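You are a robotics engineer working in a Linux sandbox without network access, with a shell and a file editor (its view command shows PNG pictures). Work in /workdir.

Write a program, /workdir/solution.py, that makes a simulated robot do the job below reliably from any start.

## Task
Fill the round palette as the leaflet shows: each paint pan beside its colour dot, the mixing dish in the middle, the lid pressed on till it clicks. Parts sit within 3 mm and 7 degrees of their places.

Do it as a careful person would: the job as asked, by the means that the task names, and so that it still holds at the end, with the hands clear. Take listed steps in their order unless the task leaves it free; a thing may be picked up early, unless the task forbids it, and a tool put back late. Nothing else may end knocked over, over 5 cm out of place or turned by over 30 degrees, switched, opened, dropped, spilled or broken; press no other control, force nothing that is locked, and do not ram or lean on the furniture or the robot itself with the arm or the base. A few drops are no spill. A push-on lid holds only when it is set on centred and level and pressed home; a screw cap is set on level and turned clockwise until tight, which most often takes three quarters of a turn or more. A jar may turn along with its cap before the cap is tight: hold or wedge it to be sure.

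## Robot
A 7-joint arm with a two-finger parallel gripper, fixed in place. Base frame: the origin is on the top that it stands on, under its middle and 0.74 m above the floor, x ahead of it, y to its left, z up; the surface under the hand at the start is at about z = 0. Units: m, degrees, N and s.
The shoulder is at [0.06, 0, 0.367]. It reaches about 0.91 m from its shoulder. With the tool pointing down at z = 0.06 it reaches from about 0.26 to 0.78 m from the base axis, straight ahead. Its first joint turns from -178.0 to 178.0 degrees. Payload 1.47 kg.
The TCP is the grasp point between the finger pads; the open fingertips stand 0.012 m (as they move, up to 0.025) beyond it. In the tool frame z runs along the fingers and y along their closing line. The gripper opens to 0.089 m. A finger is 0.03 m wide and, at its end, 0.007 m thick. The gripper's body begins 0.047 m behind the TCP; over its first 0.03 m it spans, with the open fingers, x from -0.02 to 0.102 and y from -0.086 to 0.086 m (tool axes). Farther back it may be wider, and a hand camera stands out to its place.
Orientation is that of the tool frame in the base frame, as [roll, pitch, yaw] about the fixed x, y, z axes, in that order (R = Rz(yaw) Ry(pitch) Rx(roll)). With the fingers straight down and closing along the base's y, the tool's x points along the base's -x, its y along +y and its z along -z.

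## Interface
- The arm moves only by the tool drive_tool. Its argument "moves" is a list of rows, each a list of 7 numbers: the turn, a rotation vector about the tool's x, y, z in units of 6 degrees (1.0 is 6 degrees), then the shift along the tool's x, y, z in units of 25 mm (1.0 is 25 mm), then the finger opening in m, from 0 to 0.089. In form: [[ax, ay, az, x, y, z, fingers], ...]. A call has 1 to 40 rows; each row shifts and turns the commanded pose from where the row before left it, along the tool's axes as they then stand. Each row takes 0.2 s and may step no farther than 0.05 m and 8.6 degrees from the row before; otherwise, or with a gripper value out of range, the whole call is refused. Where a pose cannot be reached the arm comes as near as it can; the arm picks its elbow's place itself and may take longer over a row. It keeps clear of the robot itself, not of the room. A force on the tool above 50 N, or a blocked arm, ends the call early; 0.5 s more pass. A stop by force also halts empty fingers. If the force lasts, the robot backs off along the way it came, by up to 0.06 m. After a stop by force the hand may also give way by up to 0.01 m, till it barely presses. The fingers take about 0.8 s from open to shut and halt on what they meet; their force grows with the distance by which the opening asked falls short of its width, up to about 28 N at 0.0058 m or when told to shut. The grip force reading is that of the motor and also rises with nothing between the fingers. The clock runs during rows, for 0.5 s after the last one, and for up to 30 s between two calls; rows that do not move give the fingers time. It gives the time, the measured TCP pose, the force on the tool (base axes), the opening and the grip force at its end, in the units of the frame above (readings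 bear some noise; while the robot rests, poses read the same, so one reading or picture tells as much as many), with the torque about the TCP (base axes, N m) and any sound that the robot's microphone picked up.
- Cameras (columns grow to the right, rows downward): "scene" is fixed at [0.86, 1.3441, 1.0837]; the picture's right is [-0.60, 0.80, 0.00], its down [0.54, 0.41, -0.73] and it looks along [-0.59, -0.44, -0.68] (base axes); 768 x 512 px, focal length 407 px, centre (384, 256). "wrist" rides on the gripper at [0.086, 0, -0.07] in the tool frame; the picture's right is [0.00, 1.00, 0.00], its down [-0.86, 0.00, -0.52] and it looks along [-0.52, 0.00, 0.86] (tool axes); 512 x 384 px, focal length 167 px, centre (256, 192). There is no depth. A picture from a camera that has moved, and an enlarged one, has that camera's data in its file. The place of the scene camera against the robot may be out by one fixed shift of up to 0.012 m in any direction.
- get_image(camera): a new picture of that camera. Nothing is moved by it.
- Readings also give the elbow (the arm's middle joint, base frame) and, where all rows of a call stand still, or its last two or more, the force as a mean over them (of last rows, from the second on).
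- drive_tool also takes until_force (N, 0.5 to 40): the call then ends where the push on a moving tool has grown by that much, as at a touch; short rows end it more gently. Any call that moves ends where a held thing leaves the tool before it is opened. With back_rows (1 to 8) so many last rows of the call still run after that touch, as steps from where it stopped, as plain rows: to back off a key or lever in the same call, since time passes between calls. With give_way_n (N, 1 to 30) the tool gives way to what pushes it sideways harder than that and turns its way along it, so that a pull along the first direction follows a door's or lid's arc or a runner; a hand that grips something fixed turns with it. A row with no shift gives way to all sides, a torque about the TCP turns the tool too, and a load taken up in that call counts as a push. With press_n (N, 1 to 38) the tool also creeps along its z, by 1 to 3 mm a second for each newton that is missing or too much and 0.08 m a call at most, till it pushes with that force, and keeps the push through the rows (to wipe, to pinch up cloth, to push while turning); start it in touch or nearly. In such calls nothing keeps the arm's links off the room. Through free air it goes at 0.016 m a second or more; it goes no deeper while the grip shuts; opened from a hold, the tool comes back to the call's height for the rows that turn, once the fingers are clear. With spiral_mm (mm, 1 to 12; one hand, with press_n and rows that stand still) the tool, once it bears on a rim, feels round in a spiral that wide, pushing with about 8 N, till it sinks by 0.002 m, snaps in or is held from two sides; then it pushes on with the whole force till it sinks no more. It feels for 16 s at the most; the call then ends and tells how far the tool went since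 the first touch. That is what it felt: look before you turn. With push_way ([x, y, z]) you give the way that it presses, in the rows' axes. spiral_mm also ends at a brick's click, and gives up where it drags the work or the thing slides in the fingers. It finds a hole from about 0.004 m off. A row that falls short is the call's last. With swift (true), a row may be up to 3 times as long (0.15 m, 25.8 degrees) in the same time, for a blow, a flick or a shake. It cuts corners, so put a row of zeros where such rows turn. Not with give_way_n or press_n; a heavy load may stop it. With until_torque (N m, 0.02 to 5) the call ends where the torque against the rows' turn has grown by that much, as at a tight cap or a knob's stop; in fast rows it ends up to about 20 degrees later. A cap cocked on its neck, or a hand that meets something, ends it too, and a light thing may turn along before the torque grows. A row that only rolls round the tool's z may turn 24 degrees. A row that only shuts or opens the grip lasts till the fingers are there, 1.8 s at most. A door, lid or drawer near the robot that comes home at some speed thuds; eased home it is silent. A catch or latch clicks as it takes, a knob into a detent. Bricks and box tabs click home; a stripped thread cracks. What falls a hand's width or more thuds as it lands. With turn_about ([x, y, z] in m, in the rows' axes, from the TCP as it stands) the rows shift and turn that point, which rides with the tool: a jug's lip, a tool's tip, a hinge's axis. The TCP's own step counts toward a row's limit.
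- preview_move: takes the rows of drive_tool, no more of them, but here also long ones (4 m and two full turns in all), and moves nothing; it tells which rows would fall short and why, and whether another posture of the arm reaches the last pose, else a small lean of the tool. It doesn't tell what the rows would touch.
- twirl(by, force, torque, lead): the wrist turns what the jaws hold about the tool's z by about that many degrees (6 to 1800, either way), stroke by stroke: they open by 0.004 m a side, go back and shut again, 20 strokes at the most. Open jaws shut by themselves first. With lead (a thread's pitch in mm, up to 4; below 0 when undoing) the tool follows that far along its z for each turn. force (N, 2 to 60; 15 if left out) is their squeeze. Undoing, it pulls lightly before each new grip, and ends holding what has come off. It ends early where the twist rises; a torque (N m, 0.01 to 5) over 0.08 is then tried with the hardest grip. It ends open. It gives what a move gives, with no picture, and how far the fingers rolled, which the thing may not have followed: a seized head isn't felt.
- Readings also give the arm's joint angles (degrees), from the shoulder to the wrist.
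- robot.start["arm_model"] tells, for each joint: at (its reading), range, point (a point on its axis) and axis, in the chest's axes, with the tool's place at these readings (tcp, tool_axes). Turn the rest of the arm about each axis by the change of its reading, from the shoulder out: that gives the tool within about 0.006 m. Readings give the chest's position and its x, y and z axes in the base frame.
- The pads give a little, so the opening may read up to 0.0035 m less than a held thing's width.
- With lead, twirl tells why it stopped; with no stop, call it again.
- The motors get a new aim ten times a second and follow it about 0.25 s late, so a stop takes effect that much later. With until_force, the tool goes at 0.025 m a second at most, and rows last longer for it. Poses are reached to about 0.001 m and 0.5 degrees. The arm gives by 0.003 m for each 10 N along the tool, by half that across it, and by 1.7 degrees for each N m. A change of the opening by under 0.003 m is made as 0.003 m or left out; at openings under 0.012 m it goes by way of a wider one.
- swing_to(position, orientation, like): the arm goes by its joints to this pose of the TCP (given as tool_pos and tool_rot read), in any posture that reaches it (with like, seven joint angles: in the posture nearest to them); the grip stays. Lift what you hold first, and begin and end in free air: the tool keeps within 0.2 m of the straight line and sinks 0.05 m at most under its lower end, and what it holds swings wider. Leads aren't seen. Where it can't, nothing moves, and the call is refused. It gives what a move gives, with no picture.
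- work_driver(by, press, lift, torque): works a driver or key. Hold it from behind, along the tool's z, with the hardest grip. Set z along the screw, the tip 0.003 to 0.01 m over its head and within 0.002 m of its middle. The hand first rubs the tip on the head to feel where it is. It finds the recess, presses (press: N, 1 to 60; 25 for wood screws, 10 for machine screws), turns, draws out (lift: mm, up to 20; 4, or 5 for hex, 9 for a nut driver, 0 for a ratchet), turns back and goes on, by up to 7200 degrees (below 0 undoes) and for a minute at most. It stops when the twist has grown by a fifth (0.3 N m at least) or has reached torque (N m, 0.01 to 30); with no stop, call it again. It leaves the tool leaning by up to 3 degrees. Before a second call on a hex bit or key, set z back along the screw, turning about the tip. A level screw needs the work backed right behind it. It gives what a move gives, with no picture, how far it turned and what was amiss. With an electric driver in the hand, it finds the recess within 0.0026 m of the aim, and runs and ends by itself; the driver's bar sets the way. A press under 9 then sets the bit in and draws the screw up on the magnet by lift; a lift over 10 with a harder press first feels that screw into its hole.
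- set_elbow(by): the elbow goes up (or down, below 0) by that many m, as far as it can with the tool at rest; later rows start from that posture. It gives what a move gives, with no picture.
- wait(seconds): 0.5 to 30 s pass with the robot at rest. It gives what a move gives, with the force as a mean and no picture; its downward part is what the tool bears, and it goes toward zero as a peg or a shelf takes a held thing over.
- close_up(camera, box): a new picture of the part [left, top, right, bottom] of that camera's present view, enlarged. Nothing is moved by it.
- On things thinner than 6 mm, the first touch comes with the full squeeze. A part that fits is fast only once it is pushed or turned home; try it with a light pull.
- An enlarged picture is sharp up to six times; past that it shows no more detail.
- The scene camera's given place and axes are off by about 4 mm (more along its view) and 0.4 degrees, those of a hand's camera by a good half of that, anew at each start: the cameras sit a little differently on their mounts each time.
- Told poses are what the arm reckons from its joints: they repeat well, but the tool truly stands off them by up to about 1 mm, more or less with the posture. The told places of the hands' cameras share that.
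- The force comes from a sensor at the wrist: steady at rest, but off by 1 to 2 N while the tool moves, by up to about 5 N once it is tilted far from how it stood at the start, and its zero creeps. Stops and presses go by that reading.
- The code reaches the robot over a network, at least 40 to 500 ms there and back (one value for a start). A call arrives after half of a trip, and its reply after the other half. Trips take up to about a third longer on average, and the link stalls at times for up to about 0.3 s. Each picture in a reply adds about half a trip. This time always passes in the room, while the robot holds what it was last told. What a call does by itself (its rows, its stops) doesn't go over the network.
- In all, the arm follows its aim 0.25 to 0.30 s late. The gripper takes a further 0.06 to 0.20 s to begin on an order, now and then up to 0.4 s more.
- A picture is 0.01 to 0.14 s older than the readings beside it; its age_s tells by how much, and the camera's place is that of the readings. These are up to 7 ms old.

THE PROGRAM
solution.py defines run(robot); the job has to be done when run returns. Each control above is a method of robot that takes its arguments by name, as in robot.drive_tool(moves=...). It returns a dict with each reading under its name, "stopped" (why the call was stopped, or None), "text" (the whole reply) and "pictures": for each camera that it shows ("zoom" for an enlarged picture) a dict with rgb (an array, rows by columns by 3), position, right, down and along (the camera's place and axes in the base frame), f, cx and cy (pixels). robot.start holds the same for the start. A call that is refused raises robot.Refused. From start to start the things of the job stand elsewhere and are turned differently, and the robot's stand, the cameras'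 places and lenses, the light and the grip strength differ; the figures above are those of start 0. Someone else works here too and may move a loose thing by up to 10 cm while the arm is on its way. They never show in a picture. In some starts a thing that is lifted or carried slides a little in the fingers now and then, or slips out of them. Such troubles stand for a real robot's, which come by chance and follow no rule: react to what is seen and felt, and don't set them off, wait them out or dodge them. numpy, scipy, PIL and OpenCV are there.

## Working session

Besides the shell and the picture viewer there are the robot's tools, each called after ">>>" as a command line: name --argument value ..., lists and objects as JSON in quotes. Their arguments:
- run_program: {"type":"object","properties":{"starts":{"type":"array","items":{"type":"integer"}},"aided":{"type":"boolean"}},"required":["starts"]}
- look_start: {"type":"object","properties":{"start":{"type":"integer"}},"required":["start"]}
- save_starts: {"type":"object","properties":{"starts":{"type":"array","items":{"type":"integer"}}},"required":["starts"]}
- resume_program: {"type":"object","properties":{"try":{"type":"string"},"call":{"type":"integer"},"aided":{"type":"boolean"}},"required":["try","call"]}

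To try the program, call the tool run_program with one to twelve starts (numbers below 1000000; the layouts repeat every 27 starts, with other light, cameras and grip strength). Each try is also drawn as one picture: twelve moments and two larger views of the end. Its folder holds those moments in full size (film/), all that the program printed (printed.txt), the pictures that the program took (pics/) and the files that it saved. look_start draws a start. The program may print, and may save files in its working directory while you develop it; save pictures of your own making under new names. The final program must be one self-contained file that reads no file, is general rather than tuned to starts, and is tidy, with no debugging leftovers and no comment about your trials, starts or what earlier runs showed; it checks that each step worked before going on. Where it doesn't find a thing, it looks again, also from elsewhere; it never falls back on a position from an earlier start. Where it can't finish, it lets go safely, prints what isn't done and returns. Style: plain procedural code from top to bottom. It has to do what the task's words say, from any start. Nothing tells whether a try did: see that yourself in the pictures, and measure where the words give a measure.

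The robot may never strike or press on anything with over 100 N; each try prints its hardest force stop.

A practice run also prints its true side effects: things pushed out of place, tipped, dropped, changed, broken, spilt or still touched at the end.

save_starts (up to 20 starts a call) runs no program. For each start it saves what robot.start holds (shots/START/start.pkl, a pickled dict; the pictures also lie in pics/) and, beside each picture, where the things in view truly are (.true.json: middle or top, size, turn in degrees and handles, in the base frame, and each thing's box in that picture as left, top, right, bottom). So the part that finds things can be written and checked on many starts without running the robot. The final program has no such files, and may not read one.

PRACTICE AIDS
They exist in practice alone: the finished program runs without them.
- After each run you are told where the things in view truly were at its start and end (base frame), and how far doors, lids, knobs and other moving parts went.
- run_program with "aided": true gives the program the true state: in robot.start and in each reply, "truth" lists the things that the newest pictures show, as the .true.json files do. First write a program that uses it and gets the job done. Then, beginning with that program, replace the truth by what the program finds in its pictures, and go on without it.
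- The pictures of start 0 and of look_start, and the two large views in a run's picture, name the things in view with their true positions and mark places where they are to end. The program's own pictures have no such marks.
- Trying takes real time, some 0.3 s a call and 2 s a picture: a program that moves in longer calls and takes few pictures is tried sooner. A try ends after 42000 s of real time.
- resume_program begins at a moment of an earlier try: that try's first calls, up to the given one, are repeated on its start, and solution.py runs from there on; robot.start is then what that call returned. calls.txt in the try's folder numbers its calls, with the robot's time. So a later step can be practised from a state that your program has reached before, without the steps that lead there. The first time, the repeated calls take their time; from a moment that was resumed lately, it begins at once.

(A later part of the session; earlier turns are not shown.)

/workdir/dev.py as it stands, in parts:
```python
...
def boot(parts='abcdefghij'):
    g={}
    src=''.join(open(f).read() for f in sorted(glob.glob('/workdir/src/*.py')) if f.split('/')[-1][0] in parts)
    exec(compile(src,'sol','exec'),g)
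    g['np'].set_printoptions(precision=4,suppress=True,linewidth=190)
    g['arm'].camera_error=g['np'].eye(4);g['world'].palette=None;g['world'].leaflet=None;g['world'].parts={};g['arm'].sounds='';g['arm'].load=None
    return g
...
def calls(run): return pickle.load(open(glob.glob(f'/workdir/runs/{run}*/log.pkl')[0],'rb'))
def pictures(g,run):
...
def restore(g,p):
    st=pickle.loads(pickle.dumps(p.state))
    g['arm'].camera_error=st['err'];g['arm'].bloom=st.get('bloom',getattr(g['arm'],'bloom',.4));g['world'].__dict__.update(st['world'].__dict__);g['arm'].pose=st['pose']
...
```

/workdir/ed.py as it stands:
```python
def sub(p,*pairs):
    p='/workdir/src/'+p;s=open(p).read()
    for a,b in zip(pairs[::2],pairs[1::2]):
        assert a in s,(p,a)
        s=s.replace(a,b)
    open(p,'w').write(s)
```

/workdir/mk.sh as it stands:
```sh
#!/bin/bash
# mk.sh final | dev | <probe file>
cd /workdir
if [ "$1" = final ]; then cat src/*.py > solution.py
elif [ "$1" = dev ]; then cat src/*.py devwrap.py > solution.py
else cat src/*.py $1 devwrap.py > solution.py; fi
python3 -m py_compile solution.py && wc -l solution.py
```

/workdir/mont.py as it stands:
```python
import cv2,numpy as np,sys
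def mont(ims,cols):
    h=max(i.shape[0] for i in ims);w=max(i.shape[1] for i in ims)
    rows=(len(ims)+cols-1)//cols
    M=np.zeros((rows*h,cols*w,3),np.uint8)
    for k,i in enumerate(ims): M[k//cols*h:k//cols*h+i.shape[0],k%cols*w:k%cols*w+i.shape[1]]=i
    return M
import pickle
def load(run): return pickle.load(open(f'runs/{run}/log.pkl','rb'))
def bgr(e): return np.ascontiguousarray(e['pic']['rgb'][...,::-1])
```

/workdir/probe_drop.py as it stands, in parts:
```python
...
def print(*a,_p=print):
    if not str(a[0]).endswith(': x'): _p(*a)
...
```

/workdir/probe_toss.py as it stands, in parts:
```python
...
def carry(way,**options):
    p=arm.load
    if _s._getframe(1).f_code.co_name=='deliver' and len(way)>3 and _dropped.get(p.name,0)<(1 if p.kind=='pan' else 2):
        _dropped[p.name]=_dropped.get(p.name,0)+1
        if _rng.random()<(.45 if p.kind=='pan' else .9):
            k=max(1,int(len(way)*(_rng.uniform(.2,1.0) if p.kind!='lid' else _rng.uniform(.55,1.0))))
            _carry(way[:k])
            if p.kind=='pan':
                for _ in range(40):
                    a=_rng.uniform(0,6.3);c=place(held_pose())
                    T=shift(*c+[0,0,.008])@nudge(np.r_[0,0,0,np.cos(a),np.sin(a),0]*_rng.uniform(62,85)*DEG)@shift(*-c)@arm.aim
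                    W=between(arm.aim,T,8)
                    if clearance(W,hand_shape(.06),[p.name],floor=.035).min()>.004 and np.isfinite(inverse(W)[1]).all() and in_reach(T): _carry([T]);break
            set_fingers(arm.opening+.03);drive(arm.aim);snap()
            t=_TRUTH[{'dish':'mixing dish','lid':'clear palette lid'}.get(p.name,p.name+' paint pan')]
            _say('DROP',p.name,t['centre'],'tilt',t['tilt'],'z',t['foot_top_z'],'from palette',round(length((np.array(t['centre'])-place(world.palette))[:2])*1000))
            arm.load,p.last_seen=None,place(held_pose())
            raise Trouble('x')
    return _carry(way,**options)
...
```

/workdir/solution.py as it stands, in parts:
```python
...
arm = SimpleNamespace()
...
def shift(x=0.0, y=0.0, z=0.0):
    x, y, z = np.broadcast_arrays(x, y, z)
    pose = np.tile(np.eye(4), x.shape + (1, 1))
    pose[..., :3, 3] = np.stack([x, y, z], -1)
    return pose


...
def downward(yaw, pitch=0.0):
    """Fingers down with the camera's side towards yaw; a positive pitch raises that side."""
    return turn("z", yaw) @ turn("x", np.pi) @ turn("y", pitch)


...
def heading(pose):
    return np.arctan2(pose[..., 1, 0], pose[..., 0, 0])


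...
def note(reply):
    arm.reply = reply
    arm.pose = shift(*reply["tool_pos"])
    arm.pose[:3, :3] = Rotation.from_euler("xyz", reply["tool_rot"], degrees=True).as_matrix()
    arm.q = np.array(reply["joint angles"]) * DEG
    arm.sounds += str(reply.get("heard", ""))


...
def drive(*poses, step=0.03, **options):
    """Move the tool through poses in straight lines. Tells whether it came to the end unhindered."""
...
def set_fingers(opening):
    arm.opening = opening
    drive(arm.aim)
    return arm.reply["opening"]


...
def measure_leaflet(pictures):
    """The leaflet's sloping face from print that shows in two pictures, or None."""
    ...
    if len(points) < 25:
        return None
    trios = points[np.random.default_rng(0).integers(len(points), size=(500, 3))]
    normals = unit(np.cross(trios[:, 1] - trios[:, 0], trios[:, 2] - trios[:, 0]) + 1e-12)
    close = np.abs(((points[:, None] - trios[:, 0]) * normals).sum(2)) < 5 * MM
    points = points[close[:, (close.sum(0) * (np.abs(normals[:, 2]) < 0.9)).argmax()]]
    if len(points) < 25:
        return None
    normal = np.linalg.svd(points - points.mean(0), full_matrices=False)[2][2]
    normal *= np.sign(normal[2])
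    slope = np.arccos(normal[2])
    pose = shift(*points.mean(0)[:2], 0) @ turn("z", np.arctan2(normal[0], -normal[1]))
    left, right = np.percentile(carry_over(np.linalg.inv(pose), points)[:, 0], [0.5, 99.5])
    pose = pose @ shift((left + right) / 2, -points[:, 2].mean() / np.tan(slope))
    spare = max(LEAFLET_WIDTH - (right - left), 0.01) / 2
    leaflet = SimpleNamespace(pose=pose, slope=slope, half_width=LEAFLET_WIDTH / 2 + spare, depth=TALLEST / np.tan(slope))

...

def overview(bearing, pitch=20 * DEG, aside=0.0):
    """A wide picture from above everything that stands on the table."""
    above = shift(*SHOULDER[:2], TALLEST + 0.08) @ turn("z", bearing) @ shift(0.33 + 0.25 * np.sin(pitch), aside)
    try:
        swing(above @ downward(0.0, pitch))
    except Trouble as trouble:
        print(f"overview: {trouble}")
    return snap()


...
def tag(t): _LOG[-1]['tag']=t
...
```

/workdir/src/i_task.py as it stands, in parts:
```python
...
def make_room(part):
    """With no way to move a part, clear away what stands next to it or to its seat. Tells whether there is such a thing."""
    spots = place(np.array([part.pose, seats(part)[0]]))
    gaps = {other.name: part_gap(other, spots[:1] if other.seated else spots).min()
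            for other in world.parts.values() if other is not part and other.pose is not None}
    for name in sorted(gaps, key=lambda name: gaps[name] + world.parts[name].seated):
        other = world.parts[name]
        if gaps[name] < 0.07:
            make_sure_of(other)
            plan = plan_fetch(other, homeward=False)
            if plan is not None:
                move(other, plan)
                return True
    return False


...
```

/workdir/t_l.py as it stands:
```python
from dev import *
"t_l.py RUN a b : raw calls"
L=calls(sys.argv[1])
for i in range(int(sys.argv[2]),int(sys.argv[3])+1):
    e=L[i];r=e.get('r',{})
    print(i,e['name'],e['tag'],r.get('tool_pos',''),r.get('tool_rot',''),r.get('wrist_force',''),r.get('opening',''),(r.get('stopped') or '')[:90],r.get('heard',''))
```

>>> run_program --starts '[106,107,108,109,110,111]'

```text
start 106: the program ran to its end; ended at 768 s after 431 calls; force stops 0; side effects: none; picture: runs/022_start106/film.png
truly, at the start (base frame, m): yellow paint pan middle [0.484, 0.236, 0.018], turned -166.0 degrees; orange paint pan middle [0.207, -0.059, 0.018], turned -155.0 degrees; red paint pan middle [0.603, 0.21, 0.018], turned -130.0 degrees; pink paint pan middle [0.601, 0.402, 0.018], turned 52.0 degrees; purple paint pan middle [0.231, 0.006, 0.018], turned -17.0 degrees; blue paint pan middle [0.607, 0.093, 0.018], turned -120.0 degrees; teal paint pan middle [0.374, 0.342, 0.009], turned -156.0 degrees; green paint pan middle [0.161, -0.105, 0.018], turned -155.0 degrees; gold paint pan middle [0.558, 0.131, 0.018], turned -30.0 degrees; brown paint pan middle [0.686, 0.27, 0.018], turned -59.0 degrees; grey paint pan middle [0.115, -0.151, 0.018], turned -143.0 degrees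; black paint pan middle [0.638, 0.16, 0.018], turned -32.0 degrees; mixing dish middle [0.752, 0.229, 0.02], turned 85.0 degrees; clear palette lid middle [0.296, -0.19, 0.033], turned -135.0 degrees; round palette middle [0.444, 0.023, 0.018], turned -135.0 degrees; palette board middle [0.444, 0.023, 0.005], turned -135.0 degrees
truly, at the end (base frame, m): yellow paint pan middle [0.487, -0.019, 0.029], turned -135.0 degrees; orange paint pan middle [0.461, -0.035, 0.029], turned -165.0 degrees; red paint pan middle [0.429, -0.035, 0.029], turned 165.0 degrees; pink paint pan middle [0.403, -0.02, 0.029], turned 135.0 degrees; purple paint pan middle [0.388, 0.007, 0.029], turned 105.0 degrees; blue paint pan middle [0.387, 0.037, 0.029], turned 75.0 degrees; teal paint pan middle [0.403, 0.065, 0.029], turned 45.0 degrees; green paint pan middle [0.43, 0.08, 0.029], turned 15.0 degrees; gold paint pan middle [0.46, 0.079, 0.029], turned -15.0 degrees; brown paint pan middle [0.486, 0.064, 0.029], turned -45.0 degrees; grey paint pan middle [0.501, 0.037, 0.029], turned -75.0 degrees; black paint pan middle [0.502, 0.007, 0.029], turned -105.0 degrees; mixing dish middle [0.444, 0.022, 0.031], turned 75.0 degrees; clear palette lid middle [0.445, 0.023, 0.044], turned -91.0 degrees; round palette middle [0.445, 0.023, 0.018], turned -135.0 degrees; palette board middle [0.444, 0.023, 0.005], turned -135.0 degrees
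truly, parts that move: window handle turns from 0 (shut) to 90 (open) degrees: 0 at the start, 0 to 0 on the way, 0 at the end
Done: the palette is filled and its lid has clicked.
calls 432 pics 127 robot time 767.6 real 490

start 107: the program ran to its end; ended at 706 s after 439 calls; force stops 0; side effects: none; picture: runs/022_start107/film.png
truly, at the start (base frame, m): yellow paint pan middle [0.479, 0.242, 0.018], turned -32.0 degrees; orange paint pan middle [0.207, -0.059, 0.018], turned -155.0 degrees; red paint pan middle [0.603, 0.21, 0.018], turned -130.0 degrees; pink paint pan middle [0.615, 0.358, 0.018], turned -159.0 degrees; purple paint pan middle [0.257, -0.009, 0.018], turned -143.0 degrees; blue paint pan middle [0.607, 0.093, 0.018], turned -120.0 degrees; teal paint pan middle [0.468, 0.405, 0.009], turned 118.0 degrees; gold paint pan middle [0.54, 0.136, 0.018], turned -34.0 degrees; brown paint pan middle [0.639, 0.251, 0.018], turned -46.0 degrees; grey paint pan middle [0.115, -0.151, 0.018], turned -143.0 degrees; black paint pan middle [0.663, 0.15, 0.018], turned -120.0 degrees; mixing dish middle [0.743, 0.298, 0.017], turned 114.0 degrees; clear palette lid middle [0.296, -0.19, 0.033], turned -135.0 degrees; round palette middle [0.444, 0.023, 0.018], turned -135.0 degrees; palette board middle [0.444, 0.023, 0.005], turned -135.0 degrees
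truly, at the end (base frame, m): yellow paint pan middle [0.486, -0.019, 0.029], turned -135.0 degrees; orange paint pan middle [0.459, -0.034, 0.029], turned -165.0 degrees; red paint pan middle [0.43, -0.034, 0.029], turned 165.0 degrees; pink paint pan middle [0.403, -0.02, 0.029], turned 135.0 degrees; purple paint pan middle [0.388, 0.007, 0.029], turned 105.0 degrees; blue paint pan middle [0.388, 0.037, 0.029], turned 75.0 degrees; teal paint pan middle [0.403, 0.064, 0.029], turned 45.0 degrees; green paint pan middle [0.43, 0.08, 0.029], turned 15.0 degrees; gold paint pan middle [0.461, 0.08, 0.029], turned -15.0 degrees; brown paint pan middle [0.487, 0.064, 0.029], turned -45.0 degrees; grey paint pan middle [0.501, 0.038, 0.029], turned -75.0 degrees; black paint pan middle [0.502, 0.007, 0.029], turned -105.0 degrees; mixing dish middle [0.445, 0.023, 0.031], turned 61.0 degrees; clear palette lid middle [0.444, 0.023, 0.044], turned -92.0 degrees; round palette middle [0.444, 0.023, 0.018], turned -135.0 degrees; palette board middle [0.444, 0.023, 0.005], turned -135.0 degrees
yellow: the fingers do not close on it
Done: the palette is filled and its lid has clicked.
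calls 440 pics 133 robot time 705.8 real 473

start 108: the program ran to its end; ended at 899 s after 560 calls; force stops 0; side effects: none; picture: runs/022_start108/film.png
truly, at the start (base frame, m): yellow paint pan middle [0.316, 0.147, 0.014], turned -10.0 degrees; orange paint pan middle [0.188, -0.086, 0.018], turned 61.0 degrees; red paint pan middle [0.532, 0.139, 0.018], turned -130.0 degrees; pink paint pan middle [0.535, 0.305, 0.018], turned 161.0 degrees; purple paint pan middle [0.21, 0.022, 0.018], turned -55.0 degrees; blue paint pan middle [0.538, -0.004, 0.018], turned -132.0 degrees; teal paint pan middle [0.46, 0.188, 0.018], turned -85.0 degrees; gold paint pan middle [0.49, 0.087, 0.018], turned 35.0 degrees; brown paint pan middle [0.585, 0.183, 0.018], turned -147.0 degrees; black paint pan middle [0.605, 0.093, 0.018], turned 49.0 degrees; mixing dish middle [0.677, 0.226, 0.016], turned 159.0 degrees; clear palette lid middle [0.225, -0.26, 0.033], turned -135.0 degrees
truly, at the end (base frame, m): yellow paint pan middle [0.415, -0.09, 0.029], turned -135.0 degrees; orange paint pan middle [0.389, -0.106, 0.029], turned -165.0 degrees; red paint pan middle [0.359, -0.106, 0.029], turned 165.0 degrees; pink paint pan middle [0.331, -0.09, 0.029], turned 135.0 degrees; purple paint pan middle [0.316, -0.063, 0.029], turned 105.0 degrees; blue paint pan middle [0.316, -0.032, 0.029], turned 75.0 degrees; teal paint pan middle [0.332, -0.006, 0.029], turned 45.0 degrees; green paint pan middle [0.359, 0.01, 0.029], turned 15.0 degrees; gold paint pan middle [0.39, 0.009, 0.029], turned -15.0 degrees; brown paint pan middle [0.416, -0.006, 0.029], turned -45.0 degrees; grey paint pan middle [0.43, -0.033, 0.029], turned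 -75.0 degrees; black paint pan middle [0.431, -0.063, 0.029], turned -105.0 degrees; mixing dish middle [0.373, -0.048, 0.031], turned 174.0 degrees; clear palette lid middle [0.374, -0.048, 0.044], turned -90.0 degrees; round palette middle [0.374, -0.048, 0.018], turned -135.0 degrees; palette board middle [0.373, -0.048, 0.005], turned -135.0 degrees
Done: the palette is filled and its lid has clicked.
calls 561 pics 156 robot time 898.5 real 578

start 109: the program ran to its end; ended at 712 s after 449 calls; force stops 0; side effects: none; picture: runs/022_start109/film.png
truly, at the start (base frame, m): yellow paint pan middle [0.538, -0.189, 0.018], turned 54.0 degrees; orange paint pan middle [0.117, -0.201, 0.018], turned -7.0 degrees; red paint pan middle [0.62, -0.277, 0.018], turned -102.0 degrees; pink paint pan middle [0.649, -0.135, 0.018], turned -41.0 degrees; purple paint pan middle [0.283, -0.147, 0.018], turned -89.0 degrees; blue paint pan middle [0.485, -0.34, 0.018], turned -55.0 degrees; teal paint pan middle [0.513, 0.01, 0.009], turned -178.0 degrees; green paint pan middle [0.04, -0.188, 0.018], turned 160.0 degrees; gold paint pan middle [0.51, -0.268, 0.018], turned 68.0 degrees; brown paint pan middle [0.699, -0.281, 0.018], turned -148.0 degrees; grey paint pan middle [-0.025, -0.188, 0.018], turned 172.0 degrees; black paint pan middle [0.575, -0.363, 0.018], turned -165.0 degrees; mixing dish middle [0.692, -0.363, 0.02], turned 157.0 degrees; clear palette lid middle [0.075, -0.343, 0.033], turned 180.0 degrees; round palette middle [0.33, -0.298, 0.018], turned -180.0 degrees; palette board middle [0.33, -0.298, 0.005], turned -180.0 degrees
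truly, at the end (base frame, m): yellow paint pan middle [0.33, -0.357, 0.029], turned -180.0 degrees; orange paint pan middle [0.301, -0.35, 0.029], turned 150.0 degrees; red paint pan middle [0.279, -0.329, 0.029], turned 120.0 degrees; pink paint pan middle [0.271, -0.299, 0.029], turned 90.0 degrees; purple paint pan middle [0.279, -0.27, 0.029], turned 60.0 degrees; blue paint pan middle [0.301, -0.247, 0.029], turned 30.0 degrees; teal paint pan middle [0.33, -0.24, 0.029], turned 0.0 degrees; green paint pan middle [0.36, -0.248, 0.029], turned -30.0 degrees; gold paint pan middle [0.381, -0.269, 0.029], turned -60.0 degrees; brown paint pan middle [0.389, -0.298, 0.029], turned -90.0 degrees; grey paint pan middle [0.381, -0.328, 0.029], turned -120.0 degrees; black paint pan middle [0.36, -0.35, 0.029], turned -150.0 degrees; mixing dish middle [0.33, -0.298, 0.031], turned 122.0 degrees; clear palette lid middle [0.33, -0.299, 0.044], turned -139.0 degrees; round palette middle [0.33, -0.299, 0.018], turned -180.0 degrees; palette board middle [0.33, -0.298, 0.005], turned -180.0 degrees
blue: it has slipped out of the fingers
Done: the palette is filled and its lid has clicked.
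calls 450 pics 127 robot time 712.2 real 470

start 110: the program ran to its end; ended at 738 s after 435 calls; force stops 0; side effects: none; picture: runs/022_start110/film.png
truly, at the start (base frame, m): yellow paint pan middle [0.395, -0.193, 0.018], turned -168.0 degrees; orange paint pan middle [0.005, -0.188, 0.018], turned 160.0 degrees; red paint pan middle [0.475, -0.278, 0.018], turned -175.0 degrees; pink paint pan middle [0.555, -0.193, 0.018], turned -155.0 degrees; purple paint pan middle [0.127, -0.152, 0.018], turned 36.0 degrees; blue paint pan middle [0.419, -0.36, 0.018], turned -10.0 degrees; teal paint pan middle [0.475, -0.193, 0.018], turned -168.0 degrees; gold paint pan middle [0.378, -0.303, 0.018], turned 102.0 degrees; brown paint pan middle [0.624, -0.297, 0.018], turned -159.0 degrees; black paint pan middle [0.504, -0.432, 0.018], turned 81.0 degrees; mixing dish middle [0.574, -0.473, 0.017], turned 95.0 degrees; clear palette lid middle [-0.025, -0.343, 0.033], turned -180.0 degrees; round palette middle [0.23, -0.298, 0.018], turned -180.0 degrees; palette board middle [0.23, -0.298, 0.005], turned -180.0 degrees; leaflet middle [0.232, -0.584, 0.133], turned -179.0 degrees
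truly, at the end (base frame, m): yellow paint pan middle [0.23, -0.358, 0.029], turned 180.0 degrees; orange paint pan middle [0.201, -0.35, 0.029], turned 150.0 degrees; red paint pan middle [0.179, -0.329, 0.029], turned 120.0 degrees; pink paint pan middle [0.171, -0.299, 0.029], turned 90.0 degrees; purple paint pan middle [0.178, -0.269, 0.029], turned 60.0 degrees; blue paint pan middle [0.2, -0.248, 0.029], turned 30.0 degrees; teal paint pan middle [0.229, -0.239, 0.029], turned 0.0 degrees; green paint pan middle [0.259, -0.248, 0.029], turned -30.0 degrees; gold paint pan middle [0.282, -0.269, 0.029], turned -60.0 degrees; brown paint pan middle [0.289, -0.299, 0.029], turned -90.0 degrees; grey paint pan middle [0.281, -0.329, 0.029], turned -120.0 degrees; black paint pan middle [0.259, -0.35, 0.029], turned -150.0 degrees; mixing dish middle [0.23, -0.298, 0.031], turned 76.0 degrees; clear palette lid middle [0.23, -0.298, 0.044], turned -127.0 degrees; round palette middle [0.23, -0.298, 0.018], turned 180.0 degrees; palette board middle [0.23, -0.298, 0.005], turned -180.0 degrees
Done: the palette is filled and its lid has clicked.
calls 436 pics 128 robot time 738.2 real 487

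start 111: the program ran to its end; ended at 805 s after 450 calls; force stops 0; side effects: none; picture: runs/022_start111/film.png
truly, at the start (base frame, m): yellow paint pan middle [0.366, 0.054, 0.018], turned -177.0 degrees; red paint pan middle [0.445, 0.077, 0.018], turned 18.0 degrees; pink paint pan middle [0.531, 0.228, 0.014], turned -31.0 degrees; purple paint pan middle [0.124, -0.161, 0.018], turned 150.0 degrees; blue paint pan middle [0.544, -0.072, 0.018], turned -56.0 degrees; teal paint pan middle [0.391, 0.168, 0.018], turned -150.0 degrees; gold paint pan middle [0.408, -0.013, 0.018], turned -180.0 degrees; brown paint pan middle [0.581, 0.13, 0.018], turned 109.0 degrees; black paint pan middle [0.522, 0.008, 0.018], turned -120.0 degrees; mixing dish middle [0.639, -0.028, 0.018], turned -91.0 degrees; clear palette lid middle [0.154, -0.331, 0.033], turned -135.0 degrees; round palette middle [0.303, -0.119, 0.018], turned -135.0 degrees; palette board middle [0.303, -0.119, 0.005], turned -135.0 degrees
truly, at the end (base frame, m): yellow paint pan middle [0.345, -0.16, 0.029], turned -135.0 degrees; orange paint pan middle [0.317, -0.176, 0.029], turned -165.0 degrees; red paint pan middle [0.287, -0.176, 0.029], turned 165.0 degrees; pink paint pan middle [0.261, -0.161, 0.029], turned 135.0 degrees; purple paint pan middle [0.246, -0.134, 0.029], turned 105.0 degrees; blue paint pan middle [0.246, -0.104, 0.029], turned 75.0 degrees; teal paint pan middle [0.261, -0.078, 0.029], turned 45.0 degrees; green paint pan middle [0.287, -0.062, 0.029], turned 16.0 degrees; gold paint pan middle [0.317, -0.061, 0.029], turned -15.0 degrees; brown paint pan middle [0.344, -0.077, 0.029], turned -45.0 degrees; grey paint pan middle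 [0.359, -0.103, 0.029], turned -75.0 degrees; black paint pan middle [0.359, -0.134, 0.029], turned -105.0 degrees; mixing dish middle [0.304, -0.119, 0.031], turned 179.0 degrees; clear palette lid middle [0.303, -0.119, 0.045], turned -94.0 degrees; round palette middle [0.303, -0.119, 0.018], turned -135.0 degrees; palette board middle [0.303, -0.119, 0.005], turned -135.0 degrees
truly, parts that move: window handle turns from 0 (shut) to 90 (open) degrees: 0 at the start, 0 to 0 on the way, 0 at the end
green: the arm would fall short
Done: the palette is filled and its lid has clicked.
calls 451 pics 126 robot time 805.3 real 527
```

```bash
cd /workdir && python3 an.py 022 | grep -v "locate_palette True\|measure_grip True\|plan_fetch" | cut -c1-230; cat > t_pr.py <<'E'
from dev import *
for run in sys.argv[1:]:
    L=calls(run)
    for i,e in enumerate(L):
        if e['tag'].startswith('press<') and e['kw'].get('until_force',0)>30:
            r=e['r'];print(run,i,'z',L[i-1]['r']['tool_pos'][2],r['tool_pos'][2],r['wrist_force'],r.get('heard'),'|',r['stopped'][:110], L[i+1]['r'].get('heard'))
E
python3 t_pr.py $(ls runs | grep -E "^022") 021_start30 020_start100
```

```text
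== 022_start106
  72  117.5 lower False off [-1.2  1.3  5.5 -0.1  0.1 -0.1] F [0.0, 0.6, 0.2] stop
== 022_start107
  70  108.6 take TROUBLE the fingers do not close on it
  75  117.1 come_to False 
 393  633.2 lower False off [-0.  -0.1  4.2  0.2  0.2  0.1] F [0.5, -0.5, -1.1] stop
== 022_start108
 102  154.3 REFUSED swing_to it found no way there; nothing moved
 238  374.6 lower False off [-0.5 -0.8  6.  -0.2  0.4 -0.1] F [-0.1, 0.7, 0.0] stop
 419  670.8 lower False off [ 1.3 -0.6  6.   0.2 -0.2 -0.2] F [-0.3, 0.2, 0.6] stop
== 022_start109
 179  276.3 !! carry<deliver stopped in row 18: the held thing left the tool; the commanded pose is now the measured one thud
 179  280.3 deliver TROUBLE it has slipped out of the fingers
 193  303.7 in_place blue False [ 42.8 -66.3   7.   -0.3   0.1   0.1] 
 268  429.7 lower False off [ 2.2  0.5  5.8 -0.  -0.1 -0. ] F [-0.1, 0.5, 0.5] stop
 296  470.8 lower False off [ 1.4 -0.1  5.1  0.   0.1  0.1] F [-0.1, 0.3, 0.3] stop
== 022_start110
 354  604.0 lower False off [0.3 0.3 4.2 0.3 0.1 0.1] F [0.6, 0.5, -0.1] stop
 408  690.1 come_to False 
== 022_start111
 108  176.8 come_to False 
 259  455.3 in_reach NO would fall short: row 11 (row 11: the arm would meet the robot's body; short by 0.031 m and 15.0 degrees; another posture of the arm reaches the last pose)
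 259  455.3 take TROUBLE the arm would fall short
022_start106 428 z 0.0974 0.0926 [-1.0, 0.7, 1.5] snap | stopped in row 27: the force on the tool changed by as much as was asked; the commanded pose now lies on the r None
022_start107 436 z 0.0948 0.0926 [-1.7, -0.3, 2.1] snap | stopped in row 24: the force on the tool changed by as much as was asked; the commanded pose now lies on the r None
022_start108 557 z 0.0973 0.0925 [-0.9, 0.2, 1.0] snap | stopped in row 27: the force on the tool changed by as much as was asked; the commanded pose now lies on the r None
022_start109 446 z 0.0983 0.0923 [-1.1, 0.9, 2.0] snap | stopped in row 28: the force on the tool changed by as much as was asked; the commanded pose now lies on the r None
022_start110 432 z 0.0965 0.0924 [-0.3, 0.6, 1.7] snap | stopped in row 26: the force on the tool changed by as much as was asked; the commanded pose now lies on the r None
022_start111 447 z 0.0968 0.0936 [0.0, -0.3, 1.5] snap | stopped in row 22: the force on the tool changed by as much as was asked; the commanded pose now lies on the r None
021_start30 1299 z 0.0969 0.094 [0.5, -0.6, 0.6] snap | stopped in row 21: the force on the tool changed by as much as was asked; the commanded pose now lies on the r None
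020_start100 403 z 0.097 0.093 [-1.7, 0.1, 2.3] snap | stopped in row 27: the force on the tool changed by as much as was asked; the commanded pose now lies on the r None
```

View /workdir/runs/022_start111/film.png

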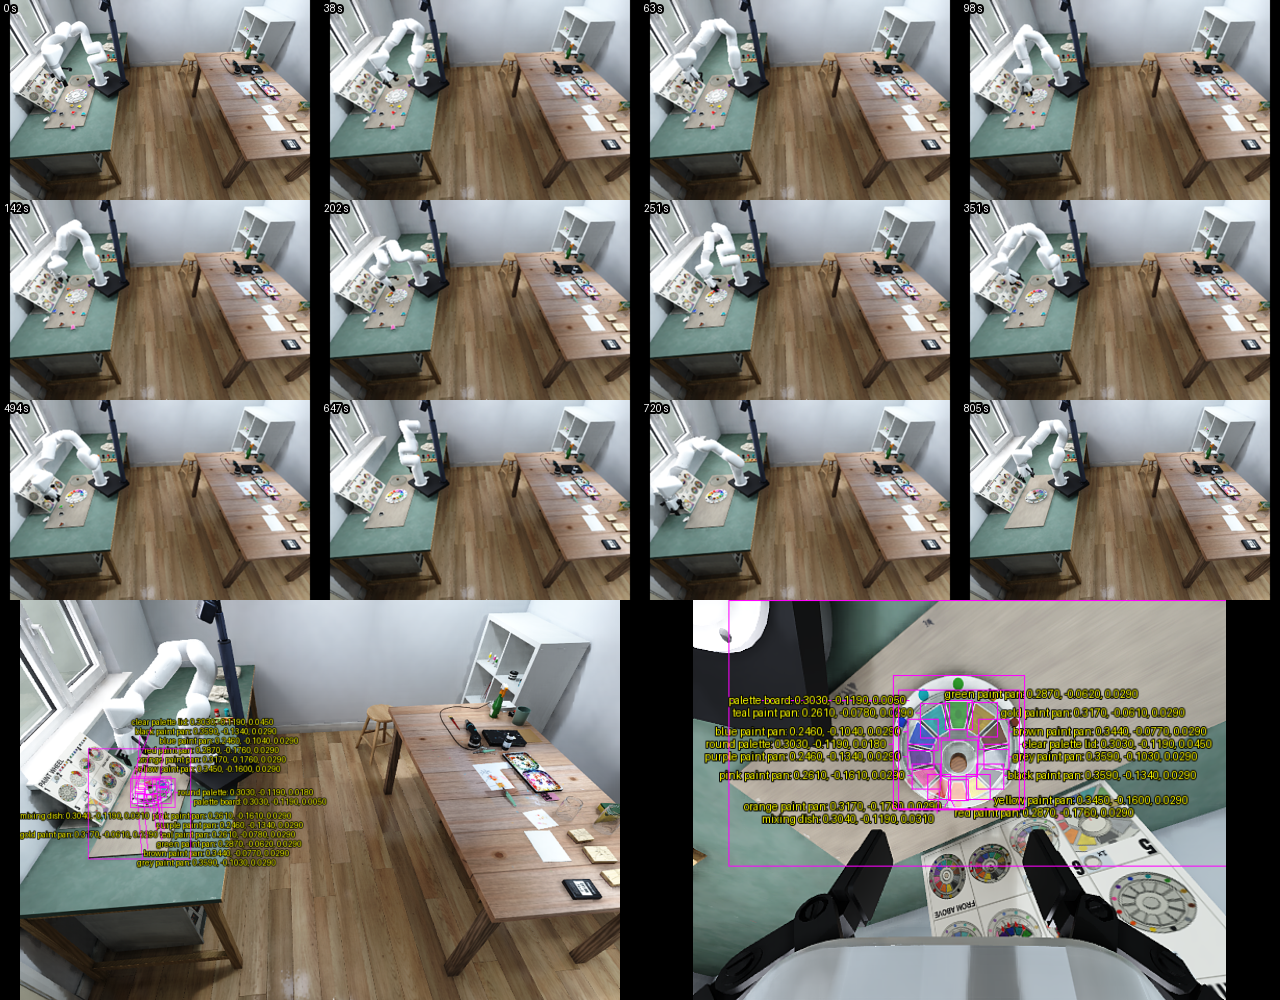

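```bash
cd /workdir && cat > t_pr2.py <<'E'
from dev import *
for run in sys.argv[1:]:
    L=calls(run)
    for i,e in enumerate(L):
        if e['tag'].startswith('press<') and e['kw'].get('until_force',0)>30:
            print(run,[(x['T']['clear palette lid']['centre'][2],x['T']['clear palette lid']['foot_top_z']) for x in (L[i-2],L[-1])],e['r'].get('heard'), e['r']['text'][-160:].replace('\n',' ') if run==sys.argv[1] else '')
E
python3 t_pr2.py 021_start30 021_start28 021_start34 $(ls runs | grep -E "^016") 015_start11 015_start36 015_start43; ls runs/022_start111; python3 t_l.py 022_start107 62 71;python3 an.py 022_start107 50 90 | cut -c1-150
```

```text
021_start30 [(0.045, [0.021, 0.069]), (0.045, [0.021, 0.069])] snap eard: snap stopped in row 21: the force on the tool changed by as much as was asked; the commanded pose now lies on the row's line, as far along as the tool got
021_start28 [(0.045, [0.021, 0.069]), (0.044, [0.02, 0.068])] snap 
021_start34 [(0.045, [0.021, 0.069]), (0.044, [0.02, 0.068])] snap 
016_start56 [(0.045, [0.021, 0.069]), (0.044, [0.02, 0.068])] snap 
016_start63 [(0.045, [0.021, 0.069]), (0.044, [0.02, 0.068])] snap 
016_start66 [(0.045, [0.021, 0.069]), (0.044, [0.02, 0.068])] snap 
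016_start70 [(0.045, [0.021, 0.069]), (0.044, [0.02, 0.068])] snap 
016_start74 [(0.045, [0.021, 0.069]), (0.044, [0.02, 0.068])] snap 
016_start77 [(0.045, [0.021, 0.069]), (0.044, [0.02, 0.068])] snap 
calls.txt
film
film.png
log.pkl
notes.txt
pics
printed.txt
solution.py
62 swing_to swing<come_to [0.4744, 0.2439, 0.135] [179.9, -15.0, -31.6] [0.1, 0.1, -0.1] 0.0473  
63 close_up sight<come_to      
64 drive_tool come_to<move [0.4743, 0.2441, 0.082] [179.9, -14.9, -31.6] [0.2, 0.0, 0.0] 0.0473  
65 close_up sight<come_to      
66 get_image come_to<move      
67 preview_move in_reach<take      
68 drive_tool take<move [0.4739, 0.245, 0.0459] [179.9, -14.9, -31.6] [-0.1, -0.1, -0.4] 0.0473  
69 drive_tool set_fingers<take [0.4745, 0.2442, 0.0459] [179.9, -14.9, -31.6] [-0.1, 0.0, -0.2] 0.0273  
70 drive_tool set_fingers<take [0.4745, 0.2442, 0.0458] [179.9, -14.9, -31.6] [0.0, 0.2, -0.3] 0.0473  
71 drive_tool withdraw<back_off [0.4747, 0.2451, 0.1354] [179.9, -14.9, -31.6] [0.0, 0.0, -0.2] 0.0473  
== 022_start107
  57   87.4 search True calls 38
  57   87.4 plan_fetch yellow at [0.479 0.241 0.026] pitch 15 tilt 0>0 cost 0.3 fits True along False skew False
  66  101.8 come_to True 
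  70  108.6 take TROUBLE the fingers do not close on it
  71  111.2 plan_fetch yellow at [0.478 0.242 0.028] pitch 0 tilt 0>0 cost 0.4 fits True along False skew False
  75  117.1 come_to False 
  75  117.1 plan_fetch yellow at [0.544 0.202 0.017] pitch 15 tilt 0>0 cost 0.4 fits True along False skew False
  81  127.4 come_to True 
  85  135.7 take opening 0.036
  87  141.1 measure_grip True change [-1.4  0.3 -0.9  0.1  1.   1. ] Traceback (most recent call last):
  File "/workdir/t_pr2.py", line 3, in <module>
    L=calls(run)
  File "/workdir/dev.py", line 16, in calls
    def calls(run): return pickle.load(open(glob.glob(f'/workdir/runs/{run}*/log.pkl')[0],'rb'))
                                            ~~~~~~~~~~~~~~~~~~~~~~~~~~~~~~~~~~~~~~~~~~^^^
IndexError: list index out of range
```

```bash
cd /workdir && cat > probe_pull.py <<'E'

def run(robot):
    arm.robot,arm.sounds,arm.load=robot,"",None
    note(robot.start);arm.aim,arm.opening=arm.pose,.04
    def T(tag):
        t={x['name']:x for x in robot.get_image(camera='wrist')['truth']}
        print(tag,[(n,t[n]['centre'],t[n]['foot_top_z']) for n in('clear palette lid','round palette') if n in t],robot.wait(seconds=.5)['wrist_force']);return t
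    set_fingers(.04);t=T('before')
    tool=shift(*np.array(t['clear palette lid']['centre'])+[0,0,.024-.013+.025])@downward(heading(arm.pose))
    drive(shift(z=.03)@tool);drive(tool,step=.003,until_force=4);set_fingers(.015);T('gripped')
    drive(shift(z=.012)@tool,step=.002,until_force=12);T('lifted');print(arm.reply['stopped'],arm.sounds)
E
cat src/*.py probe_pull.py > solution.py; tail -2 runs/022_start111/calls.txt
```

```text
449 804.0 s drive_tool
450 805.3 s drive_tool
```

>>> resume_program --try "022_start111" --call 450 --aided true

```text
start 111: the program ran to its end; ended at 820 s after 11 calls; force stops 0; side effects: wheel lid is still touched; picture: runs/023_start111/film.png
truly, at the start (base frame, m): yellow paint pan middle [0.366, 0.054, 0.018], turned -177.0 degrees; red paint pan middle [0.445, 0.077, 0.018], turned 18.0 degrees; pink paint pan middle [0.531, 0.228, 0.014], turned -31.0 degrees; purple paint pan middle [0.124, -0.161, 0.018], turned 150.0 degrees; blue paint pan middle [0.544, -0.072, 0.018], turned -56.0 degrees; teal paint pan middle [0.391, 0.168, 0.018], turned -150.0 degrees; gold paint pan middle [0.408, -0.013, 0.018], turned -180.0 degrees; brown paint pan middle [0.581, 0.13, 0.018], turned 109.0 degrees; black paint pan middle [0.522, 0.008, 0.018], turned -120.0 degrees; mixing dish middle [0.639, -0.028, 0.018], turned -91.0 degrees; clear palette lid middle [0.154, -0.331, 0.033], turned -135.0 degrees; round palette middle [0.303, -0.119, 0.018], turned -135.0 degrees; palette board middle [0.303, -0.119, 0.005], turned -135.0 degrees
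truly, at the end (base frame, m): yellow paint pan middle [0.343, -0.16, 0.036], turned -135.0 degrees; orange paint pan middle [0.316, -0.176, 0.036], turned -165.0 degrees; red paint pan middle [0.286, -0.177, 0.036], turned 165.0 degrees; pink paint pan middle [0.26, -0.162, 0.036], turned 135.0 degrees; purple paint pan middle [0.245, -0.134, 0.036], turned 105.0 degrees; blue paint pan middle [0.245, -0.104, 0.036], turned 75.0 degrees; teal paint pan middle [0.26, -0.078, 0.036], turned 45.0 degrees; green paint pan middle [0.286, -0.062, 0.036], turned 15.0 degrees; gold paint pan middle [0.316, -0.062, 0.036], turned -15.0 degrees; brown paint pan middle [0.343, -0.077, 0.036], turned -45.0 degrees; grey paint pan middle [0.358, -0.104, 0.036], turned -75.0 degrees; black paint pan middle [0.358, -0.135, 0.036], turned -105.0 degrees; mixing dish middle [0.302, -0.119, 0.039], turned 179.0 degrees; clear palette lid middle [0.302, -0.119, 0.053], turned -94.0 degrees; round palette middle [0.302, -0.119, 0.025], turned -135.0 degrees; palette board middle [0.303, -0.119, 0.005], turned -135.0 degrees
truly, parts that move: window handle turns from 0 (shut) to 90 (open) degrees: 0 at the start, 0 to 0 on the way, 0 at the end
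before [('clear palette lid', [0.303, -0.119, 0.045], [0.021, 0.069]), ('round palette', [0.303, -0.119, 0.018], [0.009, 0.026])] [0.8, -0.4, -0.1]
gripped [('clear palette lid', [0.303, -0.119, 0.045], [0.021, 0.069]), ('round palette', [0.302, -0.119, 0.018], [0.009, 0.026])] [1.2, -0.2, 0.4]
lifted [('clear palette lid', [0.302, -0.119, 0.053], [0.029, 0.077]), ('round palette', [0.302, -0.119, 0.025], [0.016, 0.034])] [0.3, -0.5, -11.5]
stopped in row 6: the force on the tool changed by as much as was asked; the commanded pose now lies on the row's line, as far along as the tool got
```

```bash
cd /workdir && python3 - <<'E'
from ed import sub
sub('i_task.py','        if gaps[name] < 0.07:\n','        if gaps[name] < 0.07 and other.pose is not None:\n')
E
./mk.sh final; python3 - <<'E'
import ast,re
s=open('/workdir/solution.py').read();t=ast.parse(s)
names=[]
for n in t.body:
    if isinstance(n,(ast.FunctionDef,ast.ClassDef)): names.append(n.name)
    elif isinstance(n,ast.Assign): names+=[x.id for y in n.targets for x in ast.walk(y) if isinstance(x,ast.Name)]
    elif isinstance(n,(ast.Import,ast.ImportFrom)): names+=[a.asname or a.name for a in n.names]
print('unused',[n for n in names if len(re.findall(r'\b'+n+r'\b',s))<2])
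print('long lines',sum(len(l)>125 for l in s.splitlines()),max(map(len,s.splitlines())))
E
cat > t_lf.py <<'E'
from dev import *
import dev
src=''.join(open(f).read() for f in sorted(glob.glob('/workdir/src/*.py'))).replace("    normal = np.linalg.svd(points - points.mean(0)","    STAT.append(len(points))\n    normal = np.linalg.svd(points - points.mean(0)")
g=boot();g['STAT']=[];exec(src,g);globals().update(g);arm.camera_error=np.eye(4);arm.sounds=''
out=[]
for run in sys.argv[1:]:
    P=[p for p in pictures(g,run) if p.tag.startswith('overview')]
    restore(g,P[-1]);STAT.clear();l=measure_leaflet(P[-2:])
    out.append(f"{run[9:]}:{len(P)}p/{STAT[0] if STAT else 0}/{l.half_width:.3f}")
print(' '.join(out))
E
python3 t_lf.py $(ls runs | grep -E "^0(16|20|21|22)")
```

```text
1866 solution.py
unused ['run']
long lines 7 131
56:4p/158/0.214 63:3p/255/0.214 66:3p/179/0.214 70:3p/210/0.215 74:3p/211/0.214 77:3p/197/0.214 100:3p/187/0.214 101:3p/208/0.214 102:3p/249/0.214 103:3p/212/0.214 104:3p/193/0.214 105:3p/193/0.214 28:3p/192/0.214 30:3p/116/0.214 34:3p/258/0.214 41:3p/165/0.214 106:3p/260/0.214 107:3p/174/0.214 108:5p/194/0.214 109:3p/288/0.214 110:3p/173/0.214 111:3p/89/0.214
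```

```bash
cd /workdir && ./mk.sh dev
```

```text
1942 solution.py
```

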